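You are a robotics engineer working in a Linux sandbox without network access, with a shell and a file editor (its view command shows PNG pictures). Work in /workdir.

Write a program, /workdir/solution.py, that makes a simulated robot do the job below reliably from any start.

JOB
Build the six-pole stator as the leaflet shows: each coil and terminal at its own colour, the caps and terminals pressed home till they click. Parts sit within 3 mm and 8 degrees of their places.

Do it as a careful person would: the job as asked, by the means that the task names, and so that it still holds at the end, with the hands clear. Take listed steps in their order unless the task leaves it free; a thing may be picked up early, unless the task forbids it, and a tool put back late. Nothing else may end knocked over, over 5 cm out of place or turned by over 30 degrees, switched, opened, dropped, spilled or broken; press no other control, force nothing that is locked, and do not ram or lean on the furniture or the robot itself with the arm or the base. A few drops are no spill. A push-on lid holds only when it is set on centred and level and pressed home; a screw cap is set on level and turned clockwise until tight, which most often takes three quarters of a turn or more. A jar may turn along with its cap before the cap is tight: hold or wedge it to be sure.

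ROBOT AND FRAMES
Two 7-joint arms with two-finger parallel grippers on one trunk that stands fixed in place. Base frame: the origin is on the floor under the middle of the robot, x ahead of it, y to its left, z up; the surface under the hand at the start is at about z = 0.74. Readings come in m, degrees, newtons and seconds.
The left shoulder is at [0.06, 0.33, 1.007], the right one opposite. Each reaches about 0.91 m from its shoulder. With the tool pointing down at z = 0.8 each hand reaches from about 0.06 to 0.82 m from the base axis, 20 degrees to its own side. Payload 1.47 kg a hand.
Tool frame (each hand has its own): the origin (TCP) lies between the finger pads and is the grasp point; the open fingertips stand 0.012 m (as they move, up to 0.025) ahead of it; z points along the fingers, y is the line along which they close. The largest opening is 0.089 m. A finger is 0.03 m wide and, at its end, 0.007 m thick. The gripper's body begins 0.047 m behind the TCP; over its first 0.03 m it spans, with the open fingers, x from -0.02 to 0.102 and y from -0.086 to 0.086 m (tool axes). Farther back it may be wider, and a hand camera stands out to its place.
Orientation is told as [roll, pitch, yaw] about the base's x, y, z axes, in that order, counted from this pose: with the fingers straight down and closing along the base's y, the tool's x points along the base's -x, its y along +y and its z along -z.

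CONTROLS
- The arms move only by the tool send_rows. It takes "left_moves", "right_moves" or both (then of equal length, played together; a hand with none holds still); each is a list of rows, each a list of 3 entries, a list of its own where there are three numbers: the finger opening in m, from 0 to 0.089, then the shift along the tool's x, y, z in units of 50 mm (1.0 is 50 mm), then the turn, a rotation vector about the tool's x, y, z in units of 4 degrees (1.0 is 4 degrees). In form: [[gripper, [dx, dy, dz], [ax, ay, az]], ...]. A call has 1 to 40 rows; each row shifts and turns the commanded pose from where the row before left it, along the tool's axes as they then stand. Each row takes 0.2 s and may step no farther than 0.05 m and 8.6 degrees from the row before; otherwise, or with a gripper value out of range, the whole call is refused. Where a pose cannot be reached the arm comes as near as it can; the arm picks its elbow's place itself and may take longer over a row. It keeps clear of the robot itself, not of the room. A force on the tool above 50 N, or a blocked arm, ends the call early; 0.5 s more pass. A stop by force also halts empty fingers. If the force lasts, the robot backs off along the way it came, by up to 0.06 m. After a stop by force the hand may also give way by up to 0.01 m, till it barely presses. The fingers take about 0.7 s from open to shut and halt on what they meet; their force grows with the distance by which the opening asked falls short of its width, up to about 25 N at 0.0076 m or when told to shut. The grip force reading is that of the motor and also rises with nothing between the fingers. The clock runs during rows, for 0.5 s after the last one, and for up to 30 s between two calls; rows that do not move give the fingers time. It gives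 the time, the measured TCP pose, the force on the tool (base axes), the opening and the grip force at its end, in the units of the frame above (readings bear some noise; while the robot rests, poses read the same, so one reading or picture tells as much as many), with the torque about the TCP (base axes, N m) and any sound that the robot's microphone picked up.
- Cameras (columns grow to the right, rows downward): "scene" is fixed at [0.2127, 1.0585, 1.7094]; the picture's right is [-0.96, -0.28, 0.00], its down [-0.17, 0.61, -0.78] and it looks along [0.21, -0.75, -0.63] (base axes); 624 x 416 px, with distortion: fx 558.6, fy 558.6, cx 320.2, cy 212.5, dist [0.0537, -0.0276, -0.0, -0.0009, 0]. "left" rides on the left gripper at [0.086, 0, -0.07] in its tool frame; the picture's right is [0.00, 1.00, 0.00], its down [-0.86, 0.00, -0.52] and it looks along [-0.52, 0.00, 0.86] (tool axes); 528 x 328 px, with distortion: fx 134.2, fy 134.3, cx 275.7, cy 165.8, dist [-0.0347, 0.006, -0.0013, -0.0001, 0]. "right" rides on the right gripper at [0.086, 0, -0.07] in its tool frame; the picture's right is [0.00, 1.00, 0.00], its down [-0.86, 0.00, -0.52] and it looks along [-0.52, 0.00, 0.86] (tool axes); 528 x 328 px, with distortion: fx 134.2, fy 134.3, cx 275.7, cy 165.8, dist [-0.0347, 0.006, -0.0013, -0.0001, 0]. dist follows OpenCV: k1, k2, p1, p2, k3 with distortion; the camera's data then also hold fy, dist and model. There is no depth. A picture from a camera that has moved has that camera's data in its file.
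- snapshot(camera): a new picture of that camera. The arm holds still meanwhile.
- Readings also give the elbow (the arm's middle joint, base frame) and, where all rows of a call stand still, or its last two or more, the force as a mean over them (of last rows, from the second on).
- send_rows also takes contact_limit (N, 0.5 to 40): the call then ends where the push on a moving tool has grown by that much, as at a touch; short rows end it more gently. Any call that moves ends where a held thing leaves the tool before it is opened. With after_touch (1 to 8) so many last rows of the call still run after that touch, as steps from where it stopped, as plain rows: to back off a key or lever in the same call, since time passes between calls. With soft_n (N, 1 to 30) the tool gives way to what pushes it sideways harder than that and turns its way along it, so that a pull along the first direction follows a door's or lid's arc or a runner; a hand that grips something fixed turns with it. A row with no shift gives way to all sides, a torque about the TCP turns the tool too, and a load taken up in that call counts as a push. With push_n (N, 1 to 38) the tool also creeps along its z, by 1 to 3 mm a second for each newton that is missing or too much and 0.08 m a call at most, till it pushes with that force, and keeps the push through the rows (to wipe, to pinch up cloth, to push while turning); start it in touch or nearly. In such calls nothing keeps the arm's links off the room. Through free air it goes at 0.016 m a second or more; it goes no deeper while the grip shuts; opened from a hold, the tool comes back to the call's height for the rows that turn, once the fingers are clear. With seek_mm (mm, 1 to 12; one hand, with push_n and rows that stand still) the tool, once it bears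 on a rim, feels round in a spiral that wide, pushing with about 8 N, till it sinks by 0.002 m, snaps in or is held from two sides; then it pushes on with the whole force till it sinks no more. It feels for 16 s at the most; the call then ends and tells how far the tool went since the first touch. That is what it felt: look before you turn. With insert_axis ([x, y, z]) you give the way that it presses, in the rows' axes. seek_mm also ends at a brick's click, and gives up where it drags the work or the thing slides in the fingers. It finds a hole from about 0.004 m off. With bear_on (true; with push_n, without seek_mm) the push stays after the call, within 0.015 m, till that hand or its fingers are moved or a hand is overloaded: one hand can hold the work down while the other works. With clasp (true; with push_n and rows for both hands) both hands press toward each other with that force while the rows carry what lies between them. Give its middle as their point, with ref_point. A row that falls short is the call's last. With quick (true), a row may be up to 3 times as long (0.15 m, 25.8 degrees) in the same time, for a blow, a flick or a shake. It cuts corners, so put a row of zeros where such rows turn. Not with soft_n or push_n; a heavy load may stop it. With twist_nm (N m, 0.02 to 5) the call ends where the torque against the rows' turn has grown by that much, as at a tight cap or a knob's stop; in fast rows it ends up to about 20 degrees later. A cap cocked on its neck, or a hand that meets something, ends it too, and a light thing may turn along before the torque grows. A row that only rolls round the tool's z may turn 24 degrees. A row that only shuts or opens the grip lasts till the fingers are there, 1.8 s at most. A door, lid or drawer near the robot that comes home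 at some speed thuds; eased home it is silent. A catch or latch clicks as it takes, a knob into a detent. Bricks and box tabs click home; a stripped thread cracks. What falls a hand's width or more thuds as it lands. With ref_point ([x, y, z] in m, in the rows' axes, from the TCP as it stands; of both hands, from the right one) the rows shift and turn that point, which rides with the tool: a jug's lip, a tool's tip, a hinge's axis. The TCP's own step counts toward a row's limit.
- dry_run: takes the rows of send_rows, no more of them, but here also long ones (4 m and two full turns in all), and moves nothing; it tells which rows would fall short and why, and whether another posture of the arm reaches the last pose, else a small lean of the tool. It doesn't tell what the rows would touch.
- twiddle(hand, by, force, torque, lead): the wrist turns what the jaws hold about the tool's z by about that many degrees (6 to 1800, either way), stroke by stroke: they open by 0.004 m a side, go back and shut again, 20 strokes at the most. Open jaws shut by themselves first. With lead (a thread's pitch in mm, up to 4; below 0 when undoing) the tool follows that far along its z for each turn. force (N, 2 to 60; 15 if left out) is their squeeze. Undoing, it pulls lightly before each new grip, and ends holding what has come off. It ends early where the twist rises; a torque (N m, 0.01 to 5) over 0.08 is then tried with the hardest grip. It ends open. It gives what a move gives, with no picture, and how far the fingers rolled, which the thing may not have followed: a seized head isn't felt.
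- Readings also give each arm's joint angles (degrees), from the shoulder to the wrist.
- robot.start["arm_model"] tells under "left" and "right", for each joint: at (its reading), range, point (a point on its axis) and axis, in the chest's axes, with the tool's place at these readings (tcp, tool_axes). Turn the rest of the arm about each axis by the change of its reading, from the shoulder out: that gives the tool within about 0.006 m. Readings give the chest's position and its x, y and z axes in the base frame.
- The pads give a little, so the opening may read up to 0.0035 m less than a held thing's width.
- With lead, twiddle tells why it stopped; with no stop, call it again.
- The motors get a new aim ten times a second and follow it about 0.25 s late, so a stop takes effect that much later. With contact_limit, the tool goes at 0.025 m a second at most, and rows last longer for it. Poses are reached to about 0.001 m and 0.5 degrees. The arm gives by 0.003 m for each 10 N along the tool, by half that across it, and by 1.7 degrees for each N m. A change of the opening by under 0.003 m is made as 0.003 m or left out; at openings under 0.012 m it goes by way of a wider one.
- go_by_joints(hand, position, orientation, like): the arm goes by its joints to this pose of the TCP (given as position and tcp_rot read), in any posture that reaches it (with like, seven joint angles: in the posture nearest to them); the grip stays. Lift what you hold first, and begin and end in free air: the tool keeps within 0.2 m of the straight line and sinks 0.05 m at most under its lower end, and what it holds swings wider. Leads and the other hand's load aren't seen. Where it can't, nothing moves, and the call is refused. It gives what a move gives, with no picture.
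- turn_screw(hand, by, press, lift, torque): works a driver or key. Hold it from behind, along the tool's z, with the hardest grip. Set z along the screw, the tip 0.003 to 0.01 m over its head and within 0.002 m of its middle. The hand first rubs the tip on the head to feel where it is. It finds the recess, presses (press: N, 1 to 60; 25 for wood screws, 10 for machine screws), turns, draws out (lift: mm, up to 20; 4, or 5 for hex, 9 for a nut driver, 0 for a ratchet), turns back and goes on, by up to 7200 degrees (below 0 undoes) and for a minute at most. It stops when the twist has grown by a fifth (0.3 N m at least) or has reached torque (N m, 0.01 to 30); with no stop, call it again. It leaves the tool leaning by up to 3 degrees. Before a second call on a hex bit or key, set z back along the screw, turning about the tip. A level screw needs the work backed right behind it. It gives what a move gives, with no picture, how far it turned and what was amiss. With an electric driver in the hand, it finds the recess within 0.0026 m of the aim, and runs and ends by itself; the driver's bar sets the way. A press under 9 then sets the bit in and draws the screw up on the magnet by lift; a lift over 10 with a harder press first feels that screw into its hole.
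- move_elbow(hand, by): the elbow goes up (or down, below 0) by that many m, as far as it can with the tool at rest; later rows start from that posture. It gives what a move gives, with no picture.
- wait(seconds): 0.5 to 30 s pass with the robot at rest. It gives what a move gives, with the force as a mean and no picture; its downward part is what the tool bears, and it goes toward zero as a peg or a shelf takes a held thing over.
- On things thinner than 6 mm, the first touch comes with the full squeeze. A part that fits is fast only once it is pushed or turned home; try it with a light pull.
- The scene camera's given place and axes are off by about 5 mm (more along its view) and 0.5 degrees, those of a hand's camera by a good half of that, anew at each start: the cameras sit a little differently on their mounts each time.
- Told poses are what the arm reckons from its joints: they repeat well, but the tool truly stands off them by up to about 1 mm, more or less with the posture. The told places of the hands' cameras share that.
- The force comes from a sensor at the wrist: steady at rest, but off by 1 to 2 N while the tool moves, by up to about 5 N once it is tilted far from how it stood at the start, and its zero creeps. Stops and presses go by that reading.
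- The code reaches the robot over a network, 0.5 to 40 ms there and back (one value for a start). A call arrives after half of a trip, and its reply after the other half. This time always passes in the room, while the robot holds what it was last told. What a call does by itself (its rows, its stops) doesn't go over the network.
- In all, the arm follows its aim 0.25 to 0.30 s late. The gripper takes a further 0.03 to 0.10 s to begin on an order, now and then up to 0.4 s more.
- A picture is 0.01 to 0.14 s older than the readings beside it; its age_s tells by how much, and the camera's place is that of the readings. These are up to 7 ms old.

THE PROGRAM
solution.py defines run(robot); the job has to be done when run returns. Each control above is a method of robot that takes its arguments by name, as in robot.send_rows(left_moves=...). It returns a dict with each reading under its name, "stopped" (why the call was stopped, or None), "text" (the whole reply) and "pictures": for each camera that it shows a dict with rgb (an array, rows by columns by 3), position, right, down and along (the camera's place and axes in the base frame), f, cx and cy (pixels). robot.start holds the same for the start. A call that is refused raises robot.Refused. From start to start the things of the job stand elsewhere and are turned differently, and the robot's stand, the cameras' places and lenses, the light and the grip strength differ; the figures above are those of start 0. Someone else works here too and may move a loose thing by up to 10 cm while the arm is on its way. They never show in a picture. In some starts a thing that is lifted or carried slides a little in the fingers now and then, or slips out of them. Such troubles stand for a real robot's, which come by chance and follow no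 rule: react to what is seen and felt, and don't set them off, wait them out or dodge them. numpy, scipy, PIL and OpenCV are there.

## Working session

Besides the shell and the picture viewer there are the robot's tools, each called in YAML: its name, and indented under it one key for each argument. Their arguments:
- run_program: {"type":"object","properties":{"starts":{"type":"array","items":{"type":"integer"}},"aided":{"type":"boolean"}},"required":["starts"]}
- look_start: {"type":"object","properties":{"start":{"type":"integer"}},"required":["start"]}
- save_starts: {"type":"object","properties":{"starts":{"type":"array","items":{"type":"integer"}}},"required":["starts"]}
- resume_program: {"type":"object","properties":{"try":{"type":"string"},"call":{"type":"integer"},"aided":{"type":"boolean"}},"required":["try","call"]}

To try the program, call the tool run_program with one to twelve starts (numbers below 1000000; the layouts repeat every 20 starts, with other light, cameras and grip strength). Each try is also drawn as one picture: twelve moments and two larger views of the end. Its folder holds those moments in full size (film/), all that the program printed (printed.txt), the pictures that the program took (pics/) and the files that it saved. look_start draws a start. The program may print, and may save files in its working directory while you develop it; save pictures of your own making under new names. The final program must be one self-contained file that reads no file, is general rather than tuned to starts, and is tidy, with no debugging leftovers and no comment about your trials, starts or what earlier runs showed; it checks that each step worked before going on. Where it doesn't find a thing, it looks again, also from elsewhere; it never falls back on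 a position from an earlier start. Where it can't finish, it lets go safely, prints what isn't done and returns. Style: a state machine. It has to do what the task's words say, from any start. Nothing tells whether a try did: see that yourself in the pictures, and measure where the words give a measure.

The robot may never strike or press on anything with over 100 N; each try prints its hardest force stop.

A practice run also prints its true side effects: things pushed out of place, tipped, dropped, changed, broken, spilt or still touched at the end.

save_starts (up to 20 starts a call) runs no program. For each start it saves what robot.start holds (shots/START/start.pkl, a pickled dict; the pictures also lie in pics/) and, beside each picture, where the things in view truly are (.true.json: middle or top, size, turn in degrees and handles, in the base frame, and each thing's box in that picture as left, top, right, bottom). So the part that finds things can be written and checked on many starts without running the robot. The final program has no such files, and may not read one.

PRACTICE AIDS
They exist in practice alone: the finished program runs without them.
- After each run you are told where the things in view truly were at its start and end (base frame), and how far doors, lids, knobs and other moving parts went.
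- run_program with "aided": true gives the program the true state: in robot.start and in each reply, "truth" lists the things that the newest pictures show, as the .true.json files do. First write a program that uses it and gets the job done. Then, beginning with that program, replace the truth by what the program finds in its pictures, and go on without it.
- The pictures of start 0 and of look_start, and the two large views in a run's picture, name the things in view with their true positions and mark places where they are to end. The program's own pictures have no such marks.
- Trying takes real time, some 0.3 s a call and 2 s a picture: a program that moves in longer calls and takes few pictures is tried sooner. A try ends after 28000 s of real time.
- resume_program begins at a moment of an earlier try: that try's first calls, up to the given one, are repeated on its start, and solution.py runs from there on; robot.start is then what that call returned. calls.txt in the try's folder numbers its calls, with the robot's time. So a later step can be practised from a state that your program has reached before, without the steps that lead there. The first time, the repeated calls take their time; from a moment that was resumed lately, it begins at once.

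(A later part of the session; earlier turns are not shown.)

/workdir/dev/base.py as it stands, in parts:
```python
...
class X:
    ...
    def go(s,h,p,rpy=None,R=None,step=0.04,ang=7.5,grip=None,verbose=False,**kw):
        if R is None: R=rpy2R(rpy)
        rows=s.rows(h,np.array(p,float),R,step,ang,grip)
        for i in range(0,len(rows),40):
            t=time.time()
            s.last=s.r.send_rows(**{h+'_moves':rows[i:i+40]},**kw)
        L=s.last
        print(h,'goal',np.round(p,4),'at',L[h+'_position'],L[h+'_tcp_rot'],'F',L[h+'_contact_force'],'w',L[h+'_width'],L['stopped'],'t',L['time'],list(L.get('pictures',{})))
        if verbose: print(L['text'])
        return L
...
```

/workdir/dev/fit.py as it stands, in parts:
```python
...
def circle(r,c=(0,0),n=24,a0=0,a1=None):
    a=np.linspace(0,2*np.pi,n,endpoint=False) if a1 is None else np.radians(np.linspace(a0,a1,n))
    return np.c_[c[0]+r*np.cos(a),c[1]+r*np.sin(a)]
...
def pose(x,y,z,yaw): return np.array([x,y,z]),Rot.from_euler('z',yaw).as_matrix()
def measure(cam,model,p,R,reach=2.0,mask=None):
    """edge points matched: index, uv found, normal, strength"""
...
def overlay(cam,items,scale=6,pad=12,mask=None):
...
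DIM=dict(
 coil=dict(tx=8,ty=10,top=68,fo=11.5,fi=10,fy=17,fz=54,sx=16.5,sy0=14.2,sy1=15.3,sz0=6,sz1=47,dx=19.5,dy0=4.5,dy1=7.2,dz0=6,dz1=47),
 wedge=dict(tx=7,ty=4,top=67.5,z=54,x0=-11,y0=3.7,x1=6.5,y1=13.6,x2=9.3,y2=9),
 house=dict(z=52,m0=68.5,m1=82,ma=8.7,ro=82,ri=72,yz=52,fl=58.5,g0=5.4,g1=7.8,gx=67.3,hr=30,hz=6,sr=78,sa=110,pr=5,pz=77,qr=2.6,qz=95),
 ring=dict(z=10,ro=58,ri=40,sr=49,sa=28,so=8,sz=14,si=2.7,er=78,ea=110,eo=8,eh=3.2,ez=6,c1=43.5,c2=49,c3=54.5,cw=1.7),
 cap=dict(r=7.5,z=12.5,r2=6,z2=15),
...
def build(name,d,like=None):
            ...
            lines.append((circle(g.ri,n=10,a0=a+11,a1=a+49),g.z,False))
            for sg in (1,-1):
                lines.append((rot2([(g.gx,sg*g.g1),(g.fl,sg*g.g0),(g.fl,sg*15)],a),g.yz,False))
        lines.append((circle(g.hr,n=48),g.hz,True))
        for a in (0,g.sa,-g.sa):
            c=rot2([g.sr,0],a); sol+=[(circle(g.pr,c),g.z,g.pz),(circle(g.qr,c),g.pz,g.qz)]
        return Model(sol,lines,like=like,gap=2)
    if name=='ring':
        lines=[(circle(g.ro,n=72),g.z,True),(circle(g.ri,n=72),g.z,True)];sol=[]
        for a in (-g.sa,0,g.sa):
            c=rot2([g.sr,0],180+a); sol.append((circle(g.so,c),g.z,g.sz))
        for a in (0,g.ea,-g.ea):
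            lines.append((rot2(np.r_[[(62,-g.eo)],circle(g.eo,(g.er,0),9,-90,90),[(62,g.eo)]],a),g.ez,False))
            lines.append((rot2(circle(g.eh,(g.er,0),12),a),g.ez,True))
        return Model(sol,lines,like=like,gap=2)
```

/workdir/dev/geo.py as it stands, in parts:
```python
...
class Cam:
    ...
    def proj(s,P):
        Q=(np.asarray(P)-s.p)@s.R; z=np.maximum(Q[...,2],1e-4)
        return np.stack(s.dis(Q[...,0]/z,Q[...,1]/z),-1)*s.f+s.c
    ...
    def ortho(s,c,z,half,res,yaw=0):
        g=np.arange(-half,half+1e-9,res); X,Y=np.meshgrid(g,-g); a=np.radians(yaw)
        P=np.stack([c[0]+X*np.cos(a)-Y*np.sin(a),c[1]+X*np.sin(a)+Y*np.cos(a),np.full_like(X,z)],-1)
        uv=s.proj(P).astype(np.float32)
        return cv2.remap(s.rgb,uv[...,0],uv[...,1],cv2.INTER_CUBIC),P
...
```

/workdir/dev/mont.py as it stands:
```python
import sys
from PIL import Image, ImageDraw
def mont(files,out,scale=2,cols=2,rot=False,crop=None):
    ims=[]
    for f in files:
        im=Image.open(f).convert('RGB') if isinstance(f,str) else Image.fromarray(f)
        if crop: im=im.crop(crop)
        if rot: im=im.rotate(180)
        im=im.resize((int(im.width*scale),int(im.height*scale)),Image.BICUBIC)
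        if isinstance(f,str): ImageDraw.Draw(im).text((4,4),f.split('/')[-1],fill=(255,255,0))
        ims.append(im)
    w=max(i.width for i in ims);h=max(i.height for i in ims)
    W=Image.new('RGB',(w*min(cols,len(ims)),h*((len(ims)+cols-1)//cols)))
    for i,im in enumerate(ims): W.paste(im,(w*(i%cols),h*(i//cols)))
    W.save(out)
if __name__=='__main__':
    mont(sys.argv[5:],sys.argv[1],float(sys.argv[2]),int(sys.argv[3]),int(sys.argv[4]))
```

View /tmp/a.png

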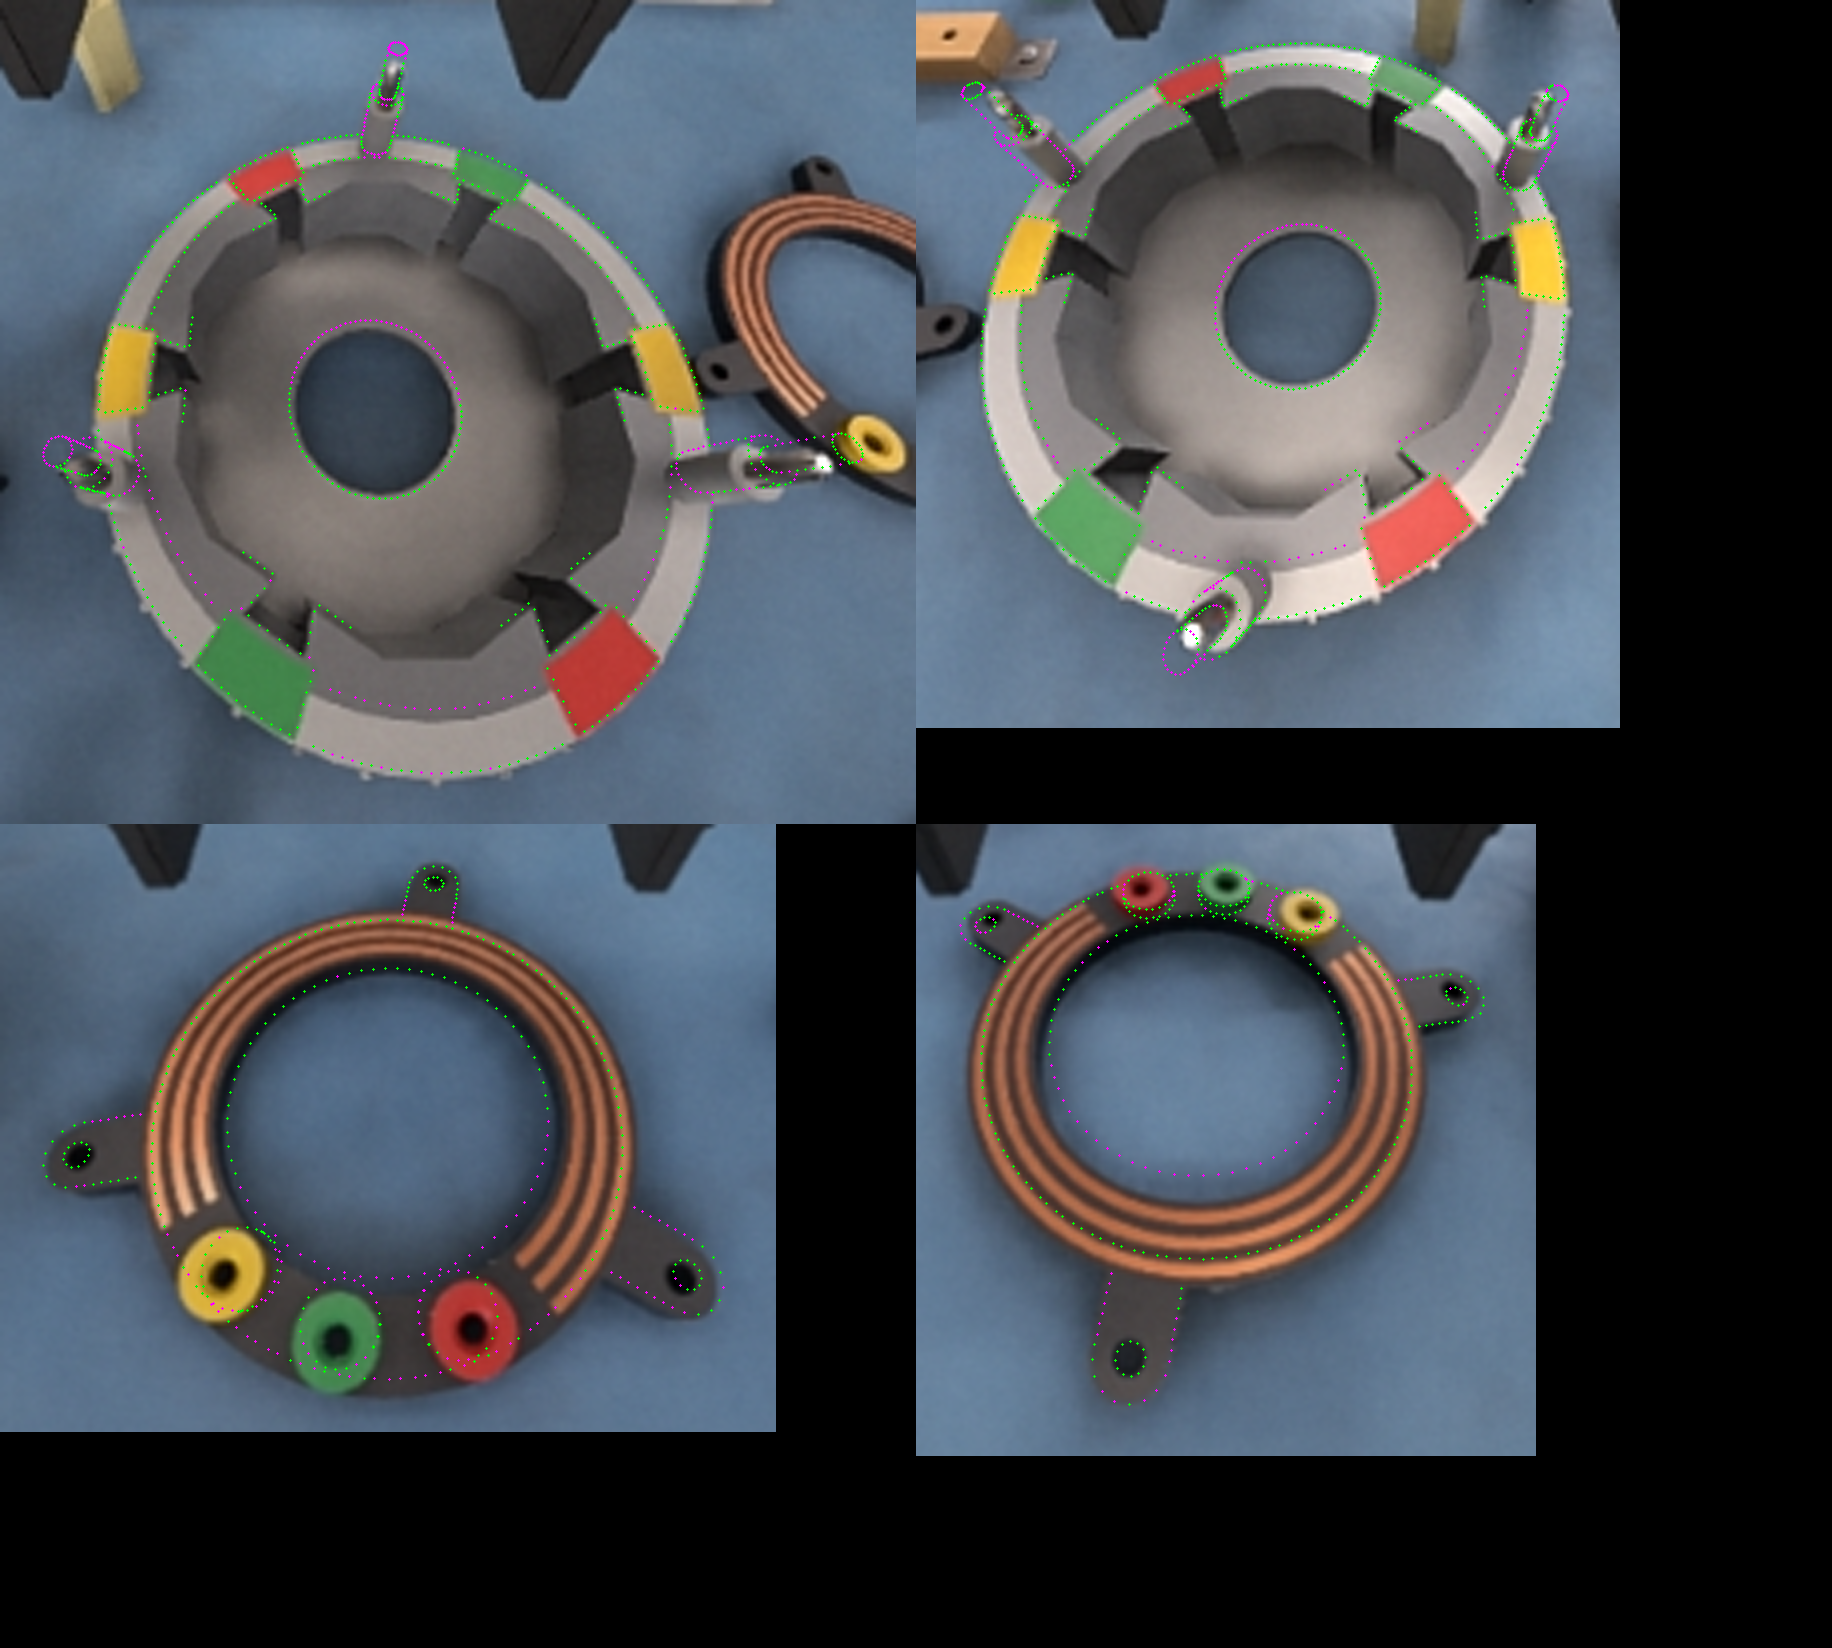

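```bash
cd /workdir && python3 - <<'E'
import re
s=open('dev/fit.py').read()
s=s.replace("lines=[(circle(g.ro,n=72),g.z,True),(circle(g.ri,n=72),g.z,True)];sol=[]","lines=[(circle(c+w,n=60,a0=-130,a1=130),g.z,False) for c in (g.c1,g.c2,g.c3) for w in (-g.cw,g.cw)];sol=[]")
s=s.replace("ring=dict(z=10,ro=58,ri=40,sr=49,sa=28,so=8,sz=14,si=2.7,er=78,ea=110,eo=8,eh=3.2,ez=6,c1=43.5,c2=49,c3=54.5,cw=1.7)","ring=dict(z=10,sr=52,sa=30,so=8,sz=14,er=78,ea=110,eo=8,eh=3.2,ez=6,c1=47,c2=52.5,c3=58,cw=1.6)")
s=s.replace("ri=72,","ri=73.5,").replace("hr=30,hz=6,sr=78,sa=110,pr=5,pz=77,qr=2.6,qz=95","hr=28,hz=4,sr=78,sa=110,pr=5,pz=74,qr=2.5,qz=89")
open('dev/fit.py','w').write(s)
E
cat > dev/ba.py <<'E'
import sys; sys.path.insert(0,'/workdir/dev')
from fit import *
from mont import mont
np.set_printoptions(precision=2,suppress=True,linewidth=170)
def ba(S,objs,corr,dims,free,iters=(3,2.5,2,1.5,1.5,1.2),masks=None,sig_view=(0.4e-3,np.radians(0.08))):
    """objs: list of dict(name,pose(x,y,z,yaw),sig,views)"""
    views=sorted({v for o in objs for v in o['views']})
    dv={v:np.zeros(6) for v in views}
    for o in objs: o['p0']=np.array(o['pose'],float); o['pose']=o['p0'].copy()
    keys=[(n,k) for n in free for k in free[n]]
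    d0={k:dims[k[0]][k[1]] for k in keys}
    def cam(v,c=None,d=None):
        h=S[v]['cam']; return Cam(S[v]['pic'],(corr[h] if c is None else c)+(dv[v] if d is None else d))
    for reach in iters:
        M={n:build(n,dims[n]) for n in {o['name'] for o in objs}}
        dM={k:(build(k[0],{**dims[k[0]],k[1]:dims[k[0]][k[1]]+0.01},M[k[0]]).P-M[k[0]].P)/0.01 for k in keys if k[0] in M}
        n=12+len(keys)+4*len(objs)+6*len(views); o_d=12; o_o=12+len(keys); o_v=o_o+4*len(objs)
        JJ=[];rr=[];ww=[];tag=[]
        for oi,o in enumerate(objs):
            m=M[o['name']]; p,R=pose(*o['pose'])
            for v in o['views']:
                c=cam(v); i,f,nn,w,uv=measure(c,m,p,R,reach,None if masks is None else masks[v])
                if len(i)<5: continue
                W=m.P[i]@R.T+p; r=((uv-f)*nn).sum(1)
                G=np.stack([((c.proj(W+e*1e-5)-uv)*nn).sum(1)/1e-5 for e in np.eye(3)],1)
                J=np.zeros((len(i),n)); Gc=G@c.R; Q=(W-c.p)@c.R
                Jc=np.c_[-Gc,np.cross(Gc,Q)]
                h=0 if S[v]['cam']=='left' else 6; J[:,h:h+6]=Jc; vi=o_v+6*views.index(v); J[:,vi:vi+6]=Jc
                J[:,o_o+4*oi:o_o+4*oi+3]=G; J[:,o_o+4*oi+3]=np.cross(W-p,G)[:,2]
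                for ki,k in enumerate(keys):
                    if k[0]==o['name']: J[:,o_d+ki]=(G*(dM[k][i]@R.T)).sum(1)
                JJ.append(J);rr.append(r);ww.append(w);tag.append(np.full(len(i),oi))
        J=np.concatenate(JJ); r=np.concatenate(rr); w=np.concatenate(ww); tag=np.concatenate(tag)
        pr=np.r_[corr['left'],corr['right'],[dims[k[0]][k[1]]-d0[k] for k in keys],np.concatenate([o['pose']-o['p0'] for o in objs]),np.concatenate([dv[v] for v in views])]
        sg=np.r_[np.tile([3e-3]*3+[np.radians(0.3)]*3,2),np.full(len(keys),2.0),np.concatenate([o['sig'] for o in objs]),np.tile([sig_view[0]]*3+[sig_view[1]]*3,len(views))]
        dx=np.zeros(n)
        for k in range(6):
            e=r+J@dx; W=w/(1+(e/(0.25*reach))**2)/0.6**2
            A=(J.T*W)@J+np.diag(1/sg**2); dx=-np.linalg.solve(A,(J.T*W)@r+pr/sg**2)
        corr['left']=corr['left']+dx[:6]; corr['right']=corr['right']+dx[6:12]
        for ki,k in enumerate(keys): dims[k[0]][k[1]]+=dx[o_d+ki]
        for oi,o in enumerate(objs): o['pose']=o['pose']+dx[o_o+4*oi:o_o+4*oi+4]
        for vi,v in enumerate(views): dv[v]=dv[v]+dx[o_v+6*vi:o_v+6*vi+6]
        e=r+J@dx; print(reach,len(r),[round(float(np.median(abs(e[(tag==oi)&(w>0.3)]))),2) for oi in range(len(objs)) if (tag==oi).any()])
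    sd=np.sqrt(np.diag(np.linalg.inv(A)))
    for j,h in enumerate(corr): print(h,corr[h][:3]*1e3,np.degrees(corr[h][3:]),'+-',sd[6*j:6*j+3]*1e3,np.degrees(sd[6*j+3:6*j+6]))
    for nme in free: print(nme,{k:round(float(v),2) for k,v in dims[nme].items()})
    for o in objs: print(o['name'],o['pose'][:3]*1e3,round(np.degrees(o['pose'][3]),2),'d',(o['pose']-o['p0'])[:3]*1e3)
    return dv,cam
if __name__=='__main__':
    S=pickle.load(open('/workdir/runs/004_start1/shots.pkl','rb'))
    corr=dict(left=np.r_[np.array([1.77,-2.1,4.4])*1e-3,np.radians([0.13,0.0,-0.2])],right=np.r_[np.array([0.13,-3.4,-0.6])*1e-3,np.radians([-0.2,0.05,-0.45])])
    r=np.radians; sg=[.01,.01,1e-5,0.1]
    objs=[dict(name='house',pose=(0.4696,-0.030,0.74,0),sig=sg,views=list(range(9))+list(range(24,33))),
      dict(name='coil',pose=(0.299+0.0015*np.cos(r(29)),0.354+0.0015*np.sin(r(29)),0.74,r(-151)),sig=sg,views=range(9,15)),
      dict(name='coil',pose=(0.438+0.0015*np.cos(r(56)),0.111+0.0015*np.sin(r(56)),0.74,r(-124)),sig=sg,views=[0,2,3,4,5,7,8,24,25,26,27,28,30]),
      dict(name='wedge',pose=(0.643-0.0008,0.364+0.002,0.74,r(112)),sig=sg,views=range(15,24)),
      dict(name='ring',pose=(0.494,-0.230,0.74,r(-10)),sig=sg,views=[33,34,35,36,39]),
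      dict(name='cap',pose=(0.391,-0.388,0.74,0),sig=[.001,.001,1e-5,1e-5],views=[42,43,44,45]),
      dict(name='cap',pose=(0.444,-0.391,0.74,0),sig=[.001,.001,1e-5,1e-5],views=[42,43,44,45,33,34]),
      ]
    free={n:[k for k in DIM[n]] for n in DIM}
    free['coil'].remove('top'); free['ring'].remove('sz'); free['wedge'].remove('top')
    dv,cam=ba(S,objs,corr,DIM,free)
    for v in dv: print(v,cam(v).R@dv[v][:3]*1e3,np.degrees(cam(v).R@dv[v][3:]))
    M={n:build(n,DIM[n]) for n in DIM}
    ov=lambda oi,v,sc:overlay(cam(v),[(M[objs[oi]['name']],*pose(*objs[oi]['pose']))],sc,6)
    mont([ov(1,v,7) for v in (9,10,11,12,14)]+[ov(3,v,7) for v in (15,18,20)],'/tmp/a.png',1,4)
    mont([ov(0,3,5),ov(4,34,5)],'/tmp/b.png',1,2)
    pickle.dump((corr,DIM,dv,objs),open('/workdir/dev/ba4.pkl','wb'))
E
python3 dev/ba.py
```

```text
3 33961 [0.15, 0.33, 0.29, 0.18, 0.33, 0.22, 0.16]
2.5 34065 [0.14, 0.26, 0.25, 0.17, 0.12, 0.15, 0.11]
2 34375 [0.14, 0.22, 0.23, 0.17, 0.12, 0.13, 0.11]
1.5 34423 [0.13, 0.19, 0.21, 0.16, 0.11, 0.13, 0.1]
1.5 34470 [0.13, 0.17, 0.2, 0.16, 0.11, 0.12, 0.09]
1.2 34417 [0.12, 0.16, 0.19, 0.15, 0.1, 0.12, 0.09]
left [ 1.78 -2.55  4.53] [-0.15  0.09 -0.25] +- [0.15 0.12 0.19] [0.04 0.06 0.08]
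right [ 0.28 -2.82 -0.92] [-0.16  0.17 -0.63] +- [0.18 0.14 0.2 ] [0.03 0.06 0.08]
coil {'tx': 7.88, 'ty': 9.73, 'top': 68.0, 'fo': 11.46, 'fi': 9.91, 'fy': 17.1, 'fz': 54.4, 'sx': 17.01, 'sy0': 13.99, 'sy1': 17.14, 'sz0': 11.17, 'sz1': 45.09, 'dx': 19.91, 'dy0': 4.57, 'dy1': 7.67, 'dz0': 11.83, 'dz1': 45.16}
wedge {'tx': 6.92, 'ty': 3.75, 'top': 67.5, 'z': 54.01, 'x0': -11.19, 'y0': 3.75, 'x1': 6.25, 'y1': 13.83, 'x2': 9.0, 'y2': 9.23}
house {'z': 51.23, 'm0': 67.75, 'm1': 82.4, 'ma': 8.99, 'ro': 82.26, 'ri': 73.39, 'yz': 51.17, 'fl': 59.13, 'g0': 4.92, 'g1': 7.86, 'gx': 67.28, 'hr': 27.92, 'hz': 5.75, 'sr': 76.28, 'sa': 112.02, 'pr': 5.5, 'pz': 74.55, 'qr': 2.53, 'qz': 90.42}
ring {'z': 9.44, 'sr': 52.86, 'sa': 30.04, 'so': 8.67, 'sz': 14.0, 'er': 75.85, 'ea': 111.98, 'eo': 8.23, 'eh': 3.24, 'ez': 9.01, 'c1': 47.38, 'c2': 52.87, 'c3': 58.38, 'cw': 1.39}
cap {'r': 7.56, 'z': 13.06, 'r2': 5.63, 'z2': 15.2}
house [469.53 -29.95 740.  ] 0.17 d [-0.07  0.05  0.  ]
coil [300.31 356.08 740.  ] -150.81 d [-0.    1.35 -0.  ]
coil [438.19 112.4  740.  ] -124.23 d [-0.64  0.16 -0.  ]
wedge [642.01 366.39 740.  ] 112.18 d [-0.19  0.39  0.  ]
ring [ 494.48 -230.05  740.  ] -10.11 d [ 0.48 -0.05  0.  ]
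cap [ 390.32 -388.32  740.  ] -0.0 d [-0.68 -0.32 -0.  ]
cap [ 443.5  -391.17  740.  ] 0.0 d [-0.5  -0.17  0.  ]
0 [ 0.34 -0.3   0.09] [-0.09  0.01 -0.05]
1 [ 0.   -0.31  0.05] [-0.02 -0.04  0.01]
2 [-0.04 -0.35  0.07] [0.02 0.05 0.04]
3 [-0.19 -0.4  -0.16] [0.03 0.06 0.01]
4 [ 0.09 -0.58  0.  ] [-0.05  0.03 -0.03]
5 [ 0.21 -0.38  0.1 ] [-0.03 -0.    0.02]
6 [ 0.04 -0.44  0.02] [-0.07 -0.01  0.03]
7 [-0.18 -0.18  0.09] [-0.05  0.04  0.02]
8 [ 0.12 -0.23  0.39] [-0.01 -0.   -0.01]
9 [0.09 0.01 0.31] [ 0.01 -0.01 -0.01]
10 [ 0.12 -0.    0.11] [0.02 0.01 0.01]
11 [-0.13  0.27  0.04] [ 0.02  0.03 -0.  ]
12 [-0.17  0.1  -0.25] [-0.    0.01 -0.01]
13 [ 0.04 -0.24 -0.01] [-0.01 -0.01 -0.01]
14 [ 0.05 -0.14 -0.1 ] [ 0. -0.  0.]
15 [-0.15  0.33 -0.08] [0.04 0.05 0.  ]
16 [ 0.26  0.05 -0.14] [ 0.   -0.04  0.  ]
17 [ 0.02 -0.15  0.17] [-0.04  0.03  0.  ]
18 [-0.06 -0.04  0.01] [-0.02  0.02  0.  ]
19 [-0.3  -0.15 -0.16] [-0.02  0.05  0.  ]
20 [ 0.31  0.13 -0.14] [ 0.01 -0.01 -0.  ]
21 [-0.51 -0.16 -0.29] [-0.03  0.05  0.  ]
22 [ 0.09 -0.43  0.04] [-0.03 -0.01 -0.  ]
23 [ 0.34  0.43 -0.25] [ 0.01 -0.04 -0.02]
24 [0.24 0.57 0.18] [-0.01  0.05 -0.05]
25 [0.04 0.21 0.1 ] [ 0.04 -0.   -0.  ]
26 [0.02 0.19 0.19] [ 0.03  0.05 -0.03]
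27 [-0.23  0.35  0.03] [ 0.07  0.08 -0.02]
28 [-0.15  0.52  0.05] [0.04 0.07 0.  ]
29 [ 0.09  0.29 -0.04] [0.05 0.02 0.01]
30 [-0.08  0.48  0.13] [0.09 0.03 0.03]
31 [-0.3   0.17  0.03] [0.02 0.06 0.02]
32 [-0.02  0.37  0.3 ] [ 0.05 -0.01  0.02]
33 [-0.25 -0.01 -0.37] [-0.01  0.03  0.  ]
34 [-0.92 -0.42 -0.51] [0.03 0.05 0.02]
35 [ 1.81 -0.13  1.47] [ 0.   -0.04  0.01]
36 [-0.26  0.39 -0.61] [0.04 0.04 0.01]
39 [ 0.14 -0.04 -0.23] [-0.    0.04 -0.  ]
42 [-0.08  0.09 -0.21] [0.   0.03 0.01]
43 [-0.1   0.07 -0.18] [0.   0.02 0.01]
44 [-0.13  0.08 -0.14] [0.   0.02 0.  ]
45 [-0.04  0.05 -0.18] [0.   0.02 0.  ]
```

View /tmp/a.png

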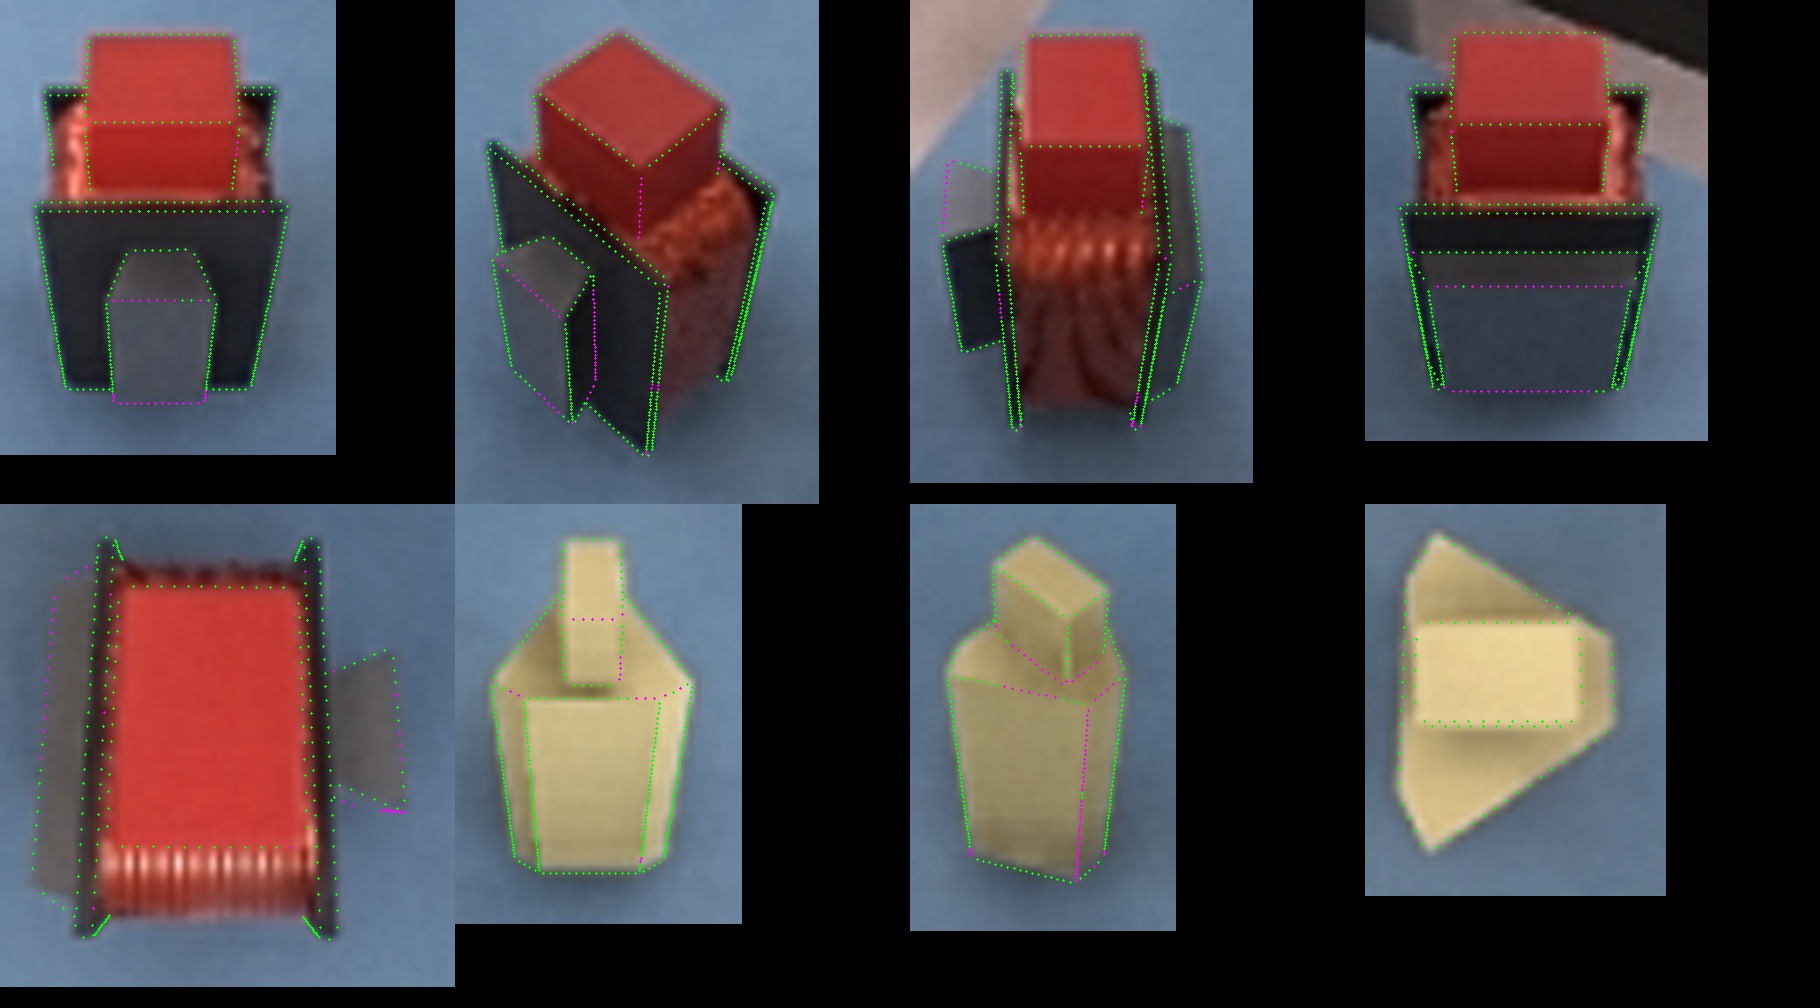

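View /tmp/b.png

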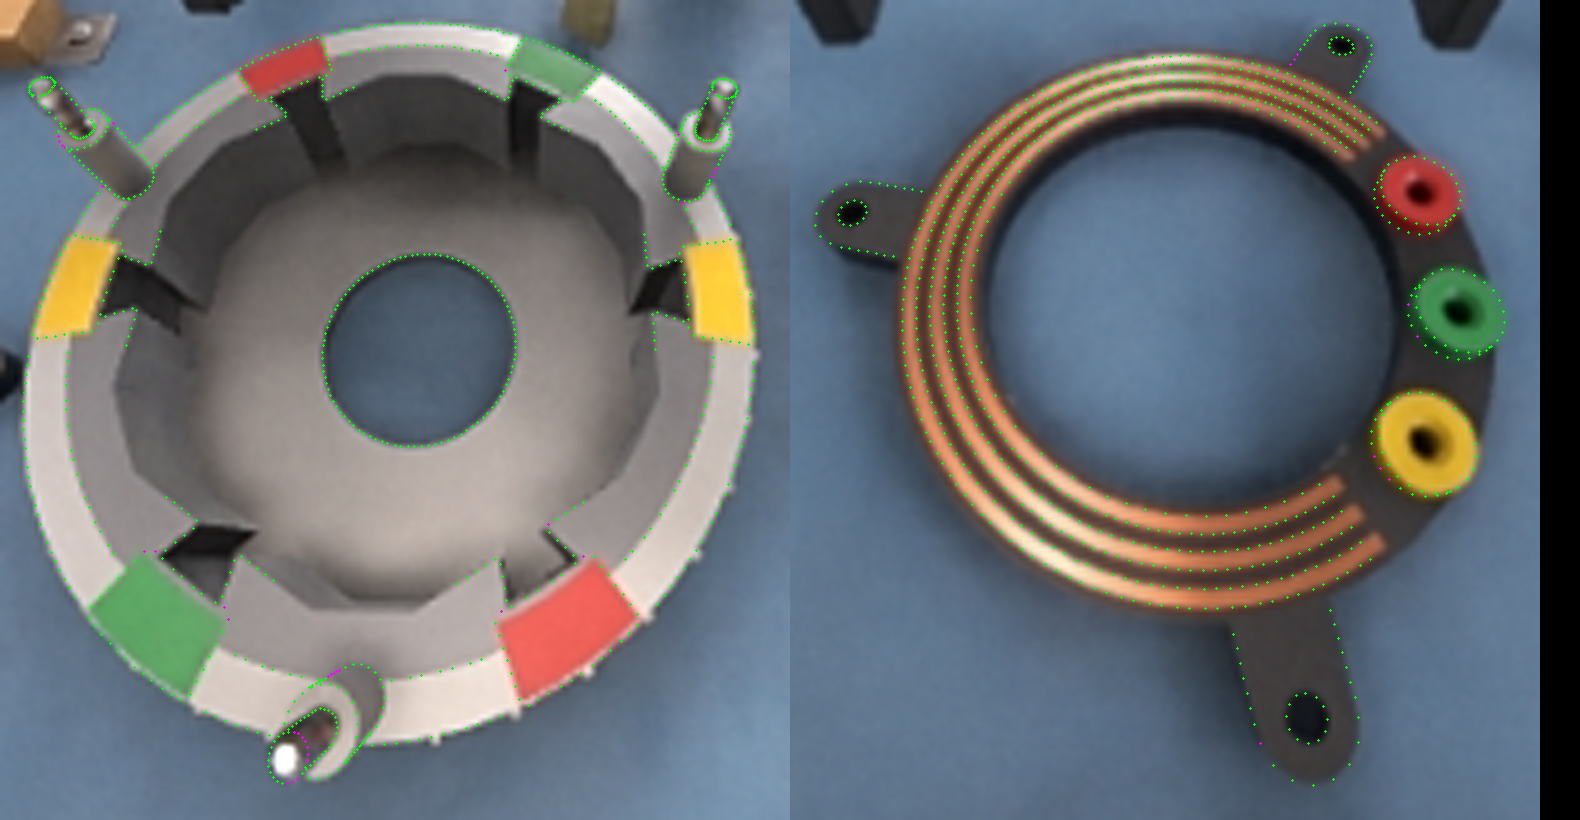

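```bash
cd /workdir && cat > /tmp/t2.py <<'E'
import sys,json; sys.path.insert(0,'/workdir/dev')
from geo import *
from mont import mont
ims=[]
for s in range(20):
    d=pickle.load(open(f'shots/{s}/start.pkl','rb'))
    c=Cam(d['pictures']['right'])
    X,Y=np.meshgrid(np.arange(0.9,0.15,-0.002),np.arange(0.5,-0.55,-0.002),indexing='ij')
    P=np.stack([X,Y,np.full_like(X,0.75)],-1); uv=c.proj(P).astype(np.float32)
    im=cv2.remap(c.rgb,uv[...,0],uv[...,1],cv2.INTER_CUBIC)
    seen={}
    for cc in ['scene','left','right']:
        for t in json.load(open(f'shots/{s}/pics/000_{cc}.true.json'))['things']: seen[tuple(t['centre'])]=t
    for k,t in seen.items():
        cv2.circle(im,(int((0.5-k[1])/0.002),int((0.9-k[0])/0.002)),3,(255,0,255),-1)
    cv2.putText(im,str(s),(5,20),0,0.7,(255,255,0),2)
    ims.append(im)
mont(ims[:12],'/tmp/a.png',0.9,4); mont(ims[12:],'/tmp/b.png',0.9,4)
E
python3 /tmp/t2.py
```

```text
(no output)
```

View /tmp/a.png

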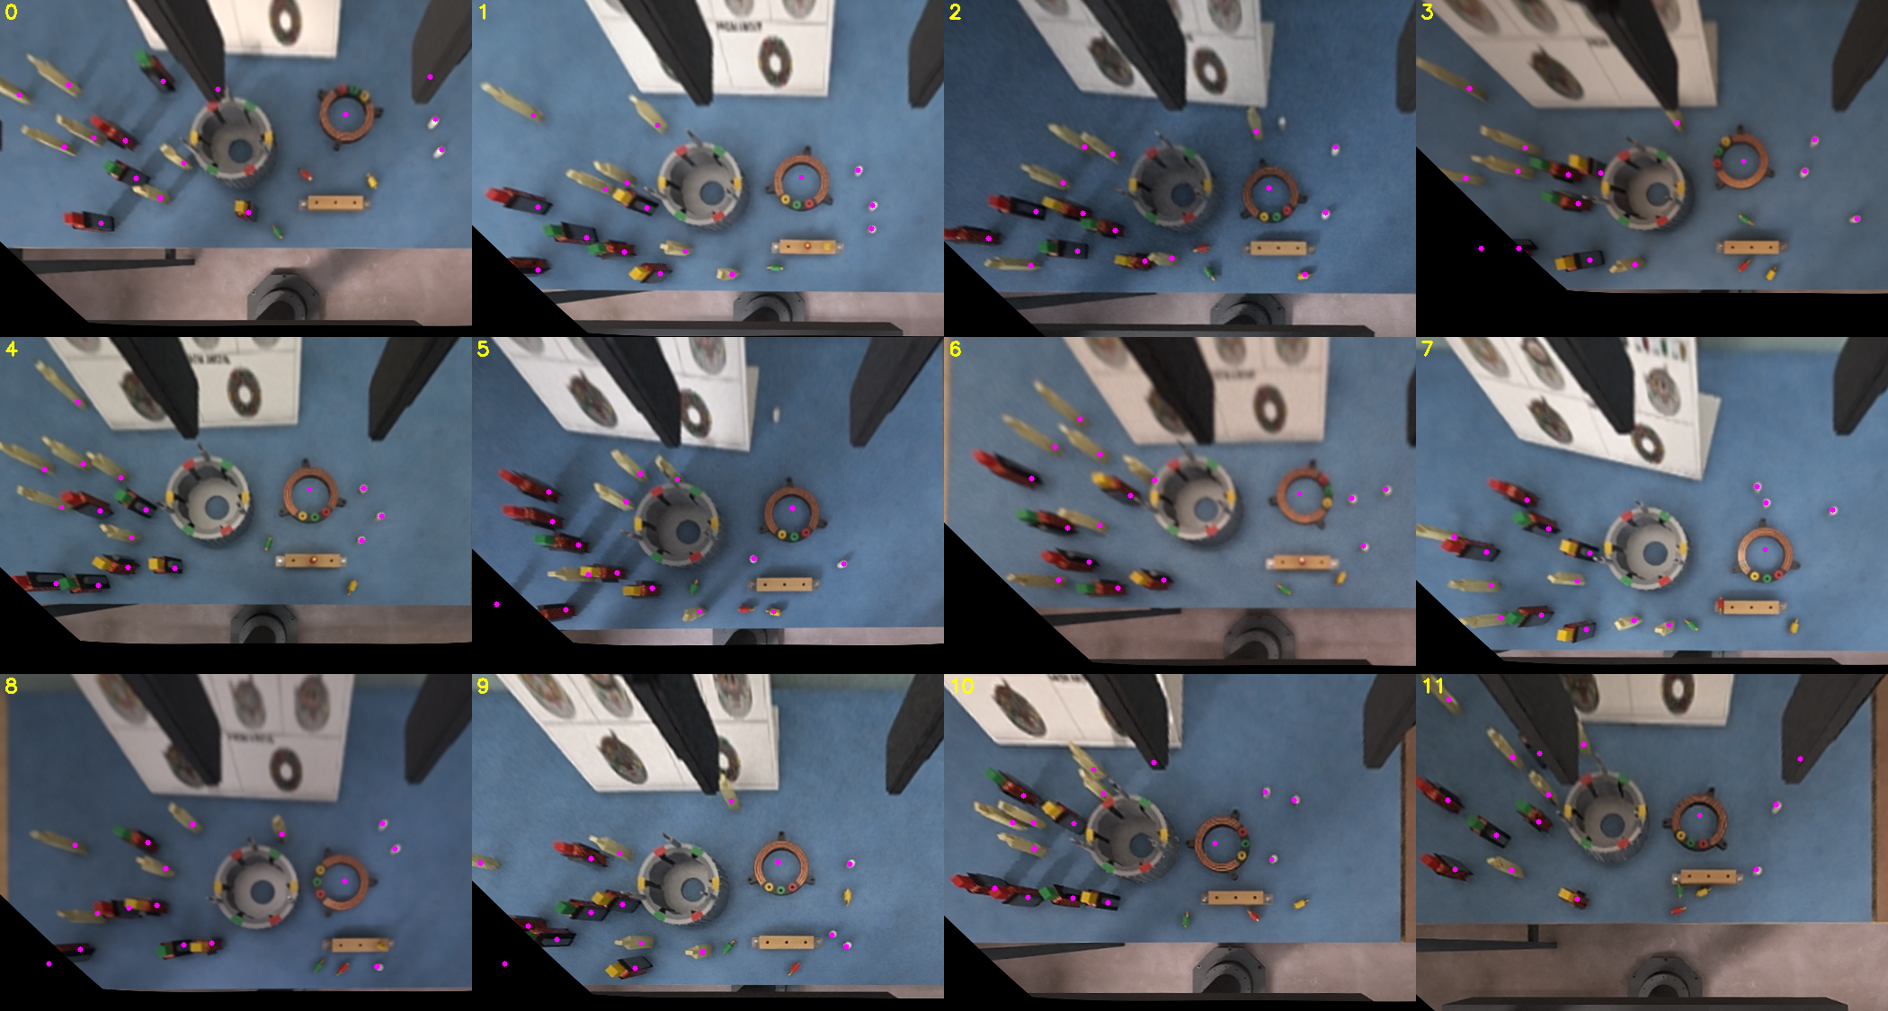

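View /tmp/b.png

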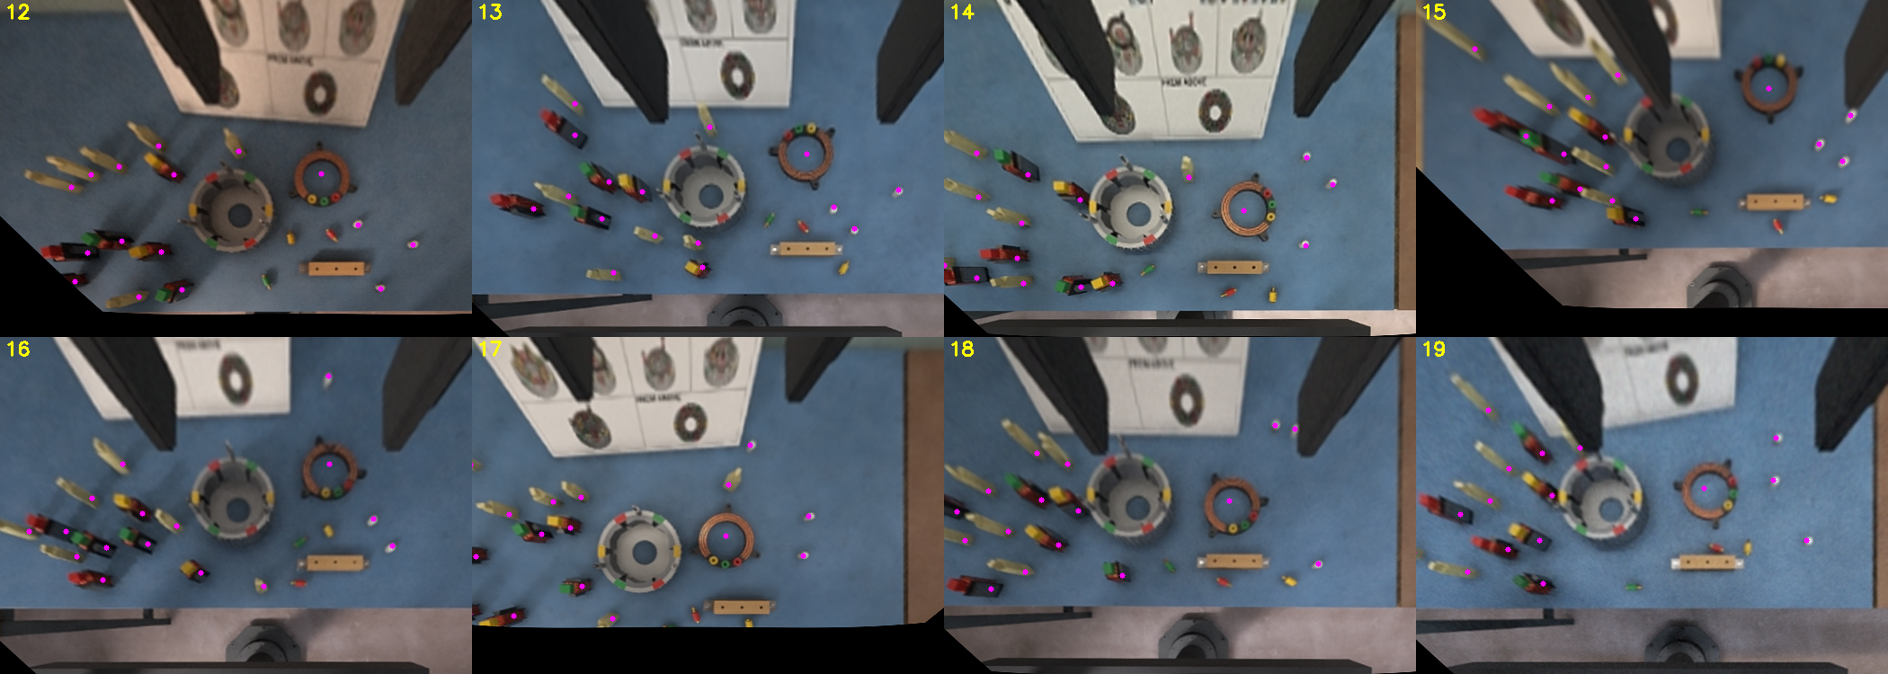

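```bash
cd /workdir && cat > /tmp/t2.py <<'E'
import sys,json; sys.path.insert(0,'/workdir/dev')
import numpy as np
for s in range(20):
    seen={}
    for cc in ['scene','left','right']:
        for t in json.load(open(f'shots/{s}/pics/000_{cc}.true.json'))['things']: seen[tuple(t['centre'])]=t
    T=list(seen.values()); P=np.array([t['centre'][:2] for t in T])
    dl=np.hypot(*(P-[0.06,0.33]).T); dr=np.hypot(*(P-[0.06,-0.33]).T); d=np.minimum(dl,dr)
    D=np.hypot(*(P[:,None]-P[None]).transpose(2,0,1))+np.eye(len(P))
    print(s,'minsep %.3f'%D.min(),'near %.3f'%d.min(),[(T[i]['name'].split()[-1],P[i].tolist(),round(d[i],3).item()) for i in np.argsort(-d) if d[i]>0.66])
E
python3 /tmp/t2.py
cat > /tmp/t3.py <<'E'
import sys; sys.path.insert(0,'/workdir/dev')
from geo import *
from mont import mont
ims=[]
for s,c in ((7,(0.30,-0.22)),(11,(0.42,-0.12)),(17,(0.28,-0.08)),(10,(0.40,-0.15)),(16,(0.40,-0.22)),(19,(0.42,-0.14))):
    d=pickle.load(open(f'/workdir/shots/{s}/start.pkl','rb'))
    ims.append(Cam(d['pictures']['right']).ortho(c,0.748,0.12,0.0005,-90)[0])
mont(ims,'/tmp/a.png',1,3)
E
python3 /tmp/t3.py
```

```text
0 minsep 0.069 near 0.348 [('coil', [0.701, 0.015], 0.714), ('coil', [0.719, 0.137], 0.687), ('cap', [0.73, -0.458], 0.682)]
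1 minsep 0.052 near 0.240 []
2 minsep 0.060 near 0.232 []
3 minsep 0.054 near 0.288 []
4 minsep 0.066 near 0.292 [('wedge', [0.755, 0.327], 0.695)]
5 minsep 0.065 near 0.236 []
6 minsep 0.065 near 0.311 [('wedge', [0.718, 0.198], 0.671)]
7 minsep 0.042 near 0.216 []
8 minsep 0.063 near 0.190 []
9 minsep 0.041 near 0.219 []
10 minsep 0.047 near 0.343 [('wedge', [0.704, 0.032], 0.71)]
11 minsep 0.061 near 0.389 [('wedge', [0.843, 0.428], 0.789), ('wedge', [0.744, 0.127], 0.713), ('coil', [0.724, 0.225], 0.672), ('wedge', [0.689, 0.541], 0.663)]
12 minsep 0.053 near 0.198 []
13 minsep 0.055 near 0.274 []
14 minsep 0.059 near 0.209 []
15 minsep 0.066 near 0.416 [('wedge', [0.791, 0.369], 0.732), ('wedge', [0.733, 0.052], 0.728)]
16 minsep 0.060 near 0.305 [('cap', [0.812, -0.231], 0.758)]
17 minsep 0.062 near 0.233 []
18 minsep 0.046 near 0.286 []
19 minsep 0.073 near 0.312 [('wedge', [0.738, 0.338], 0.678)]
```

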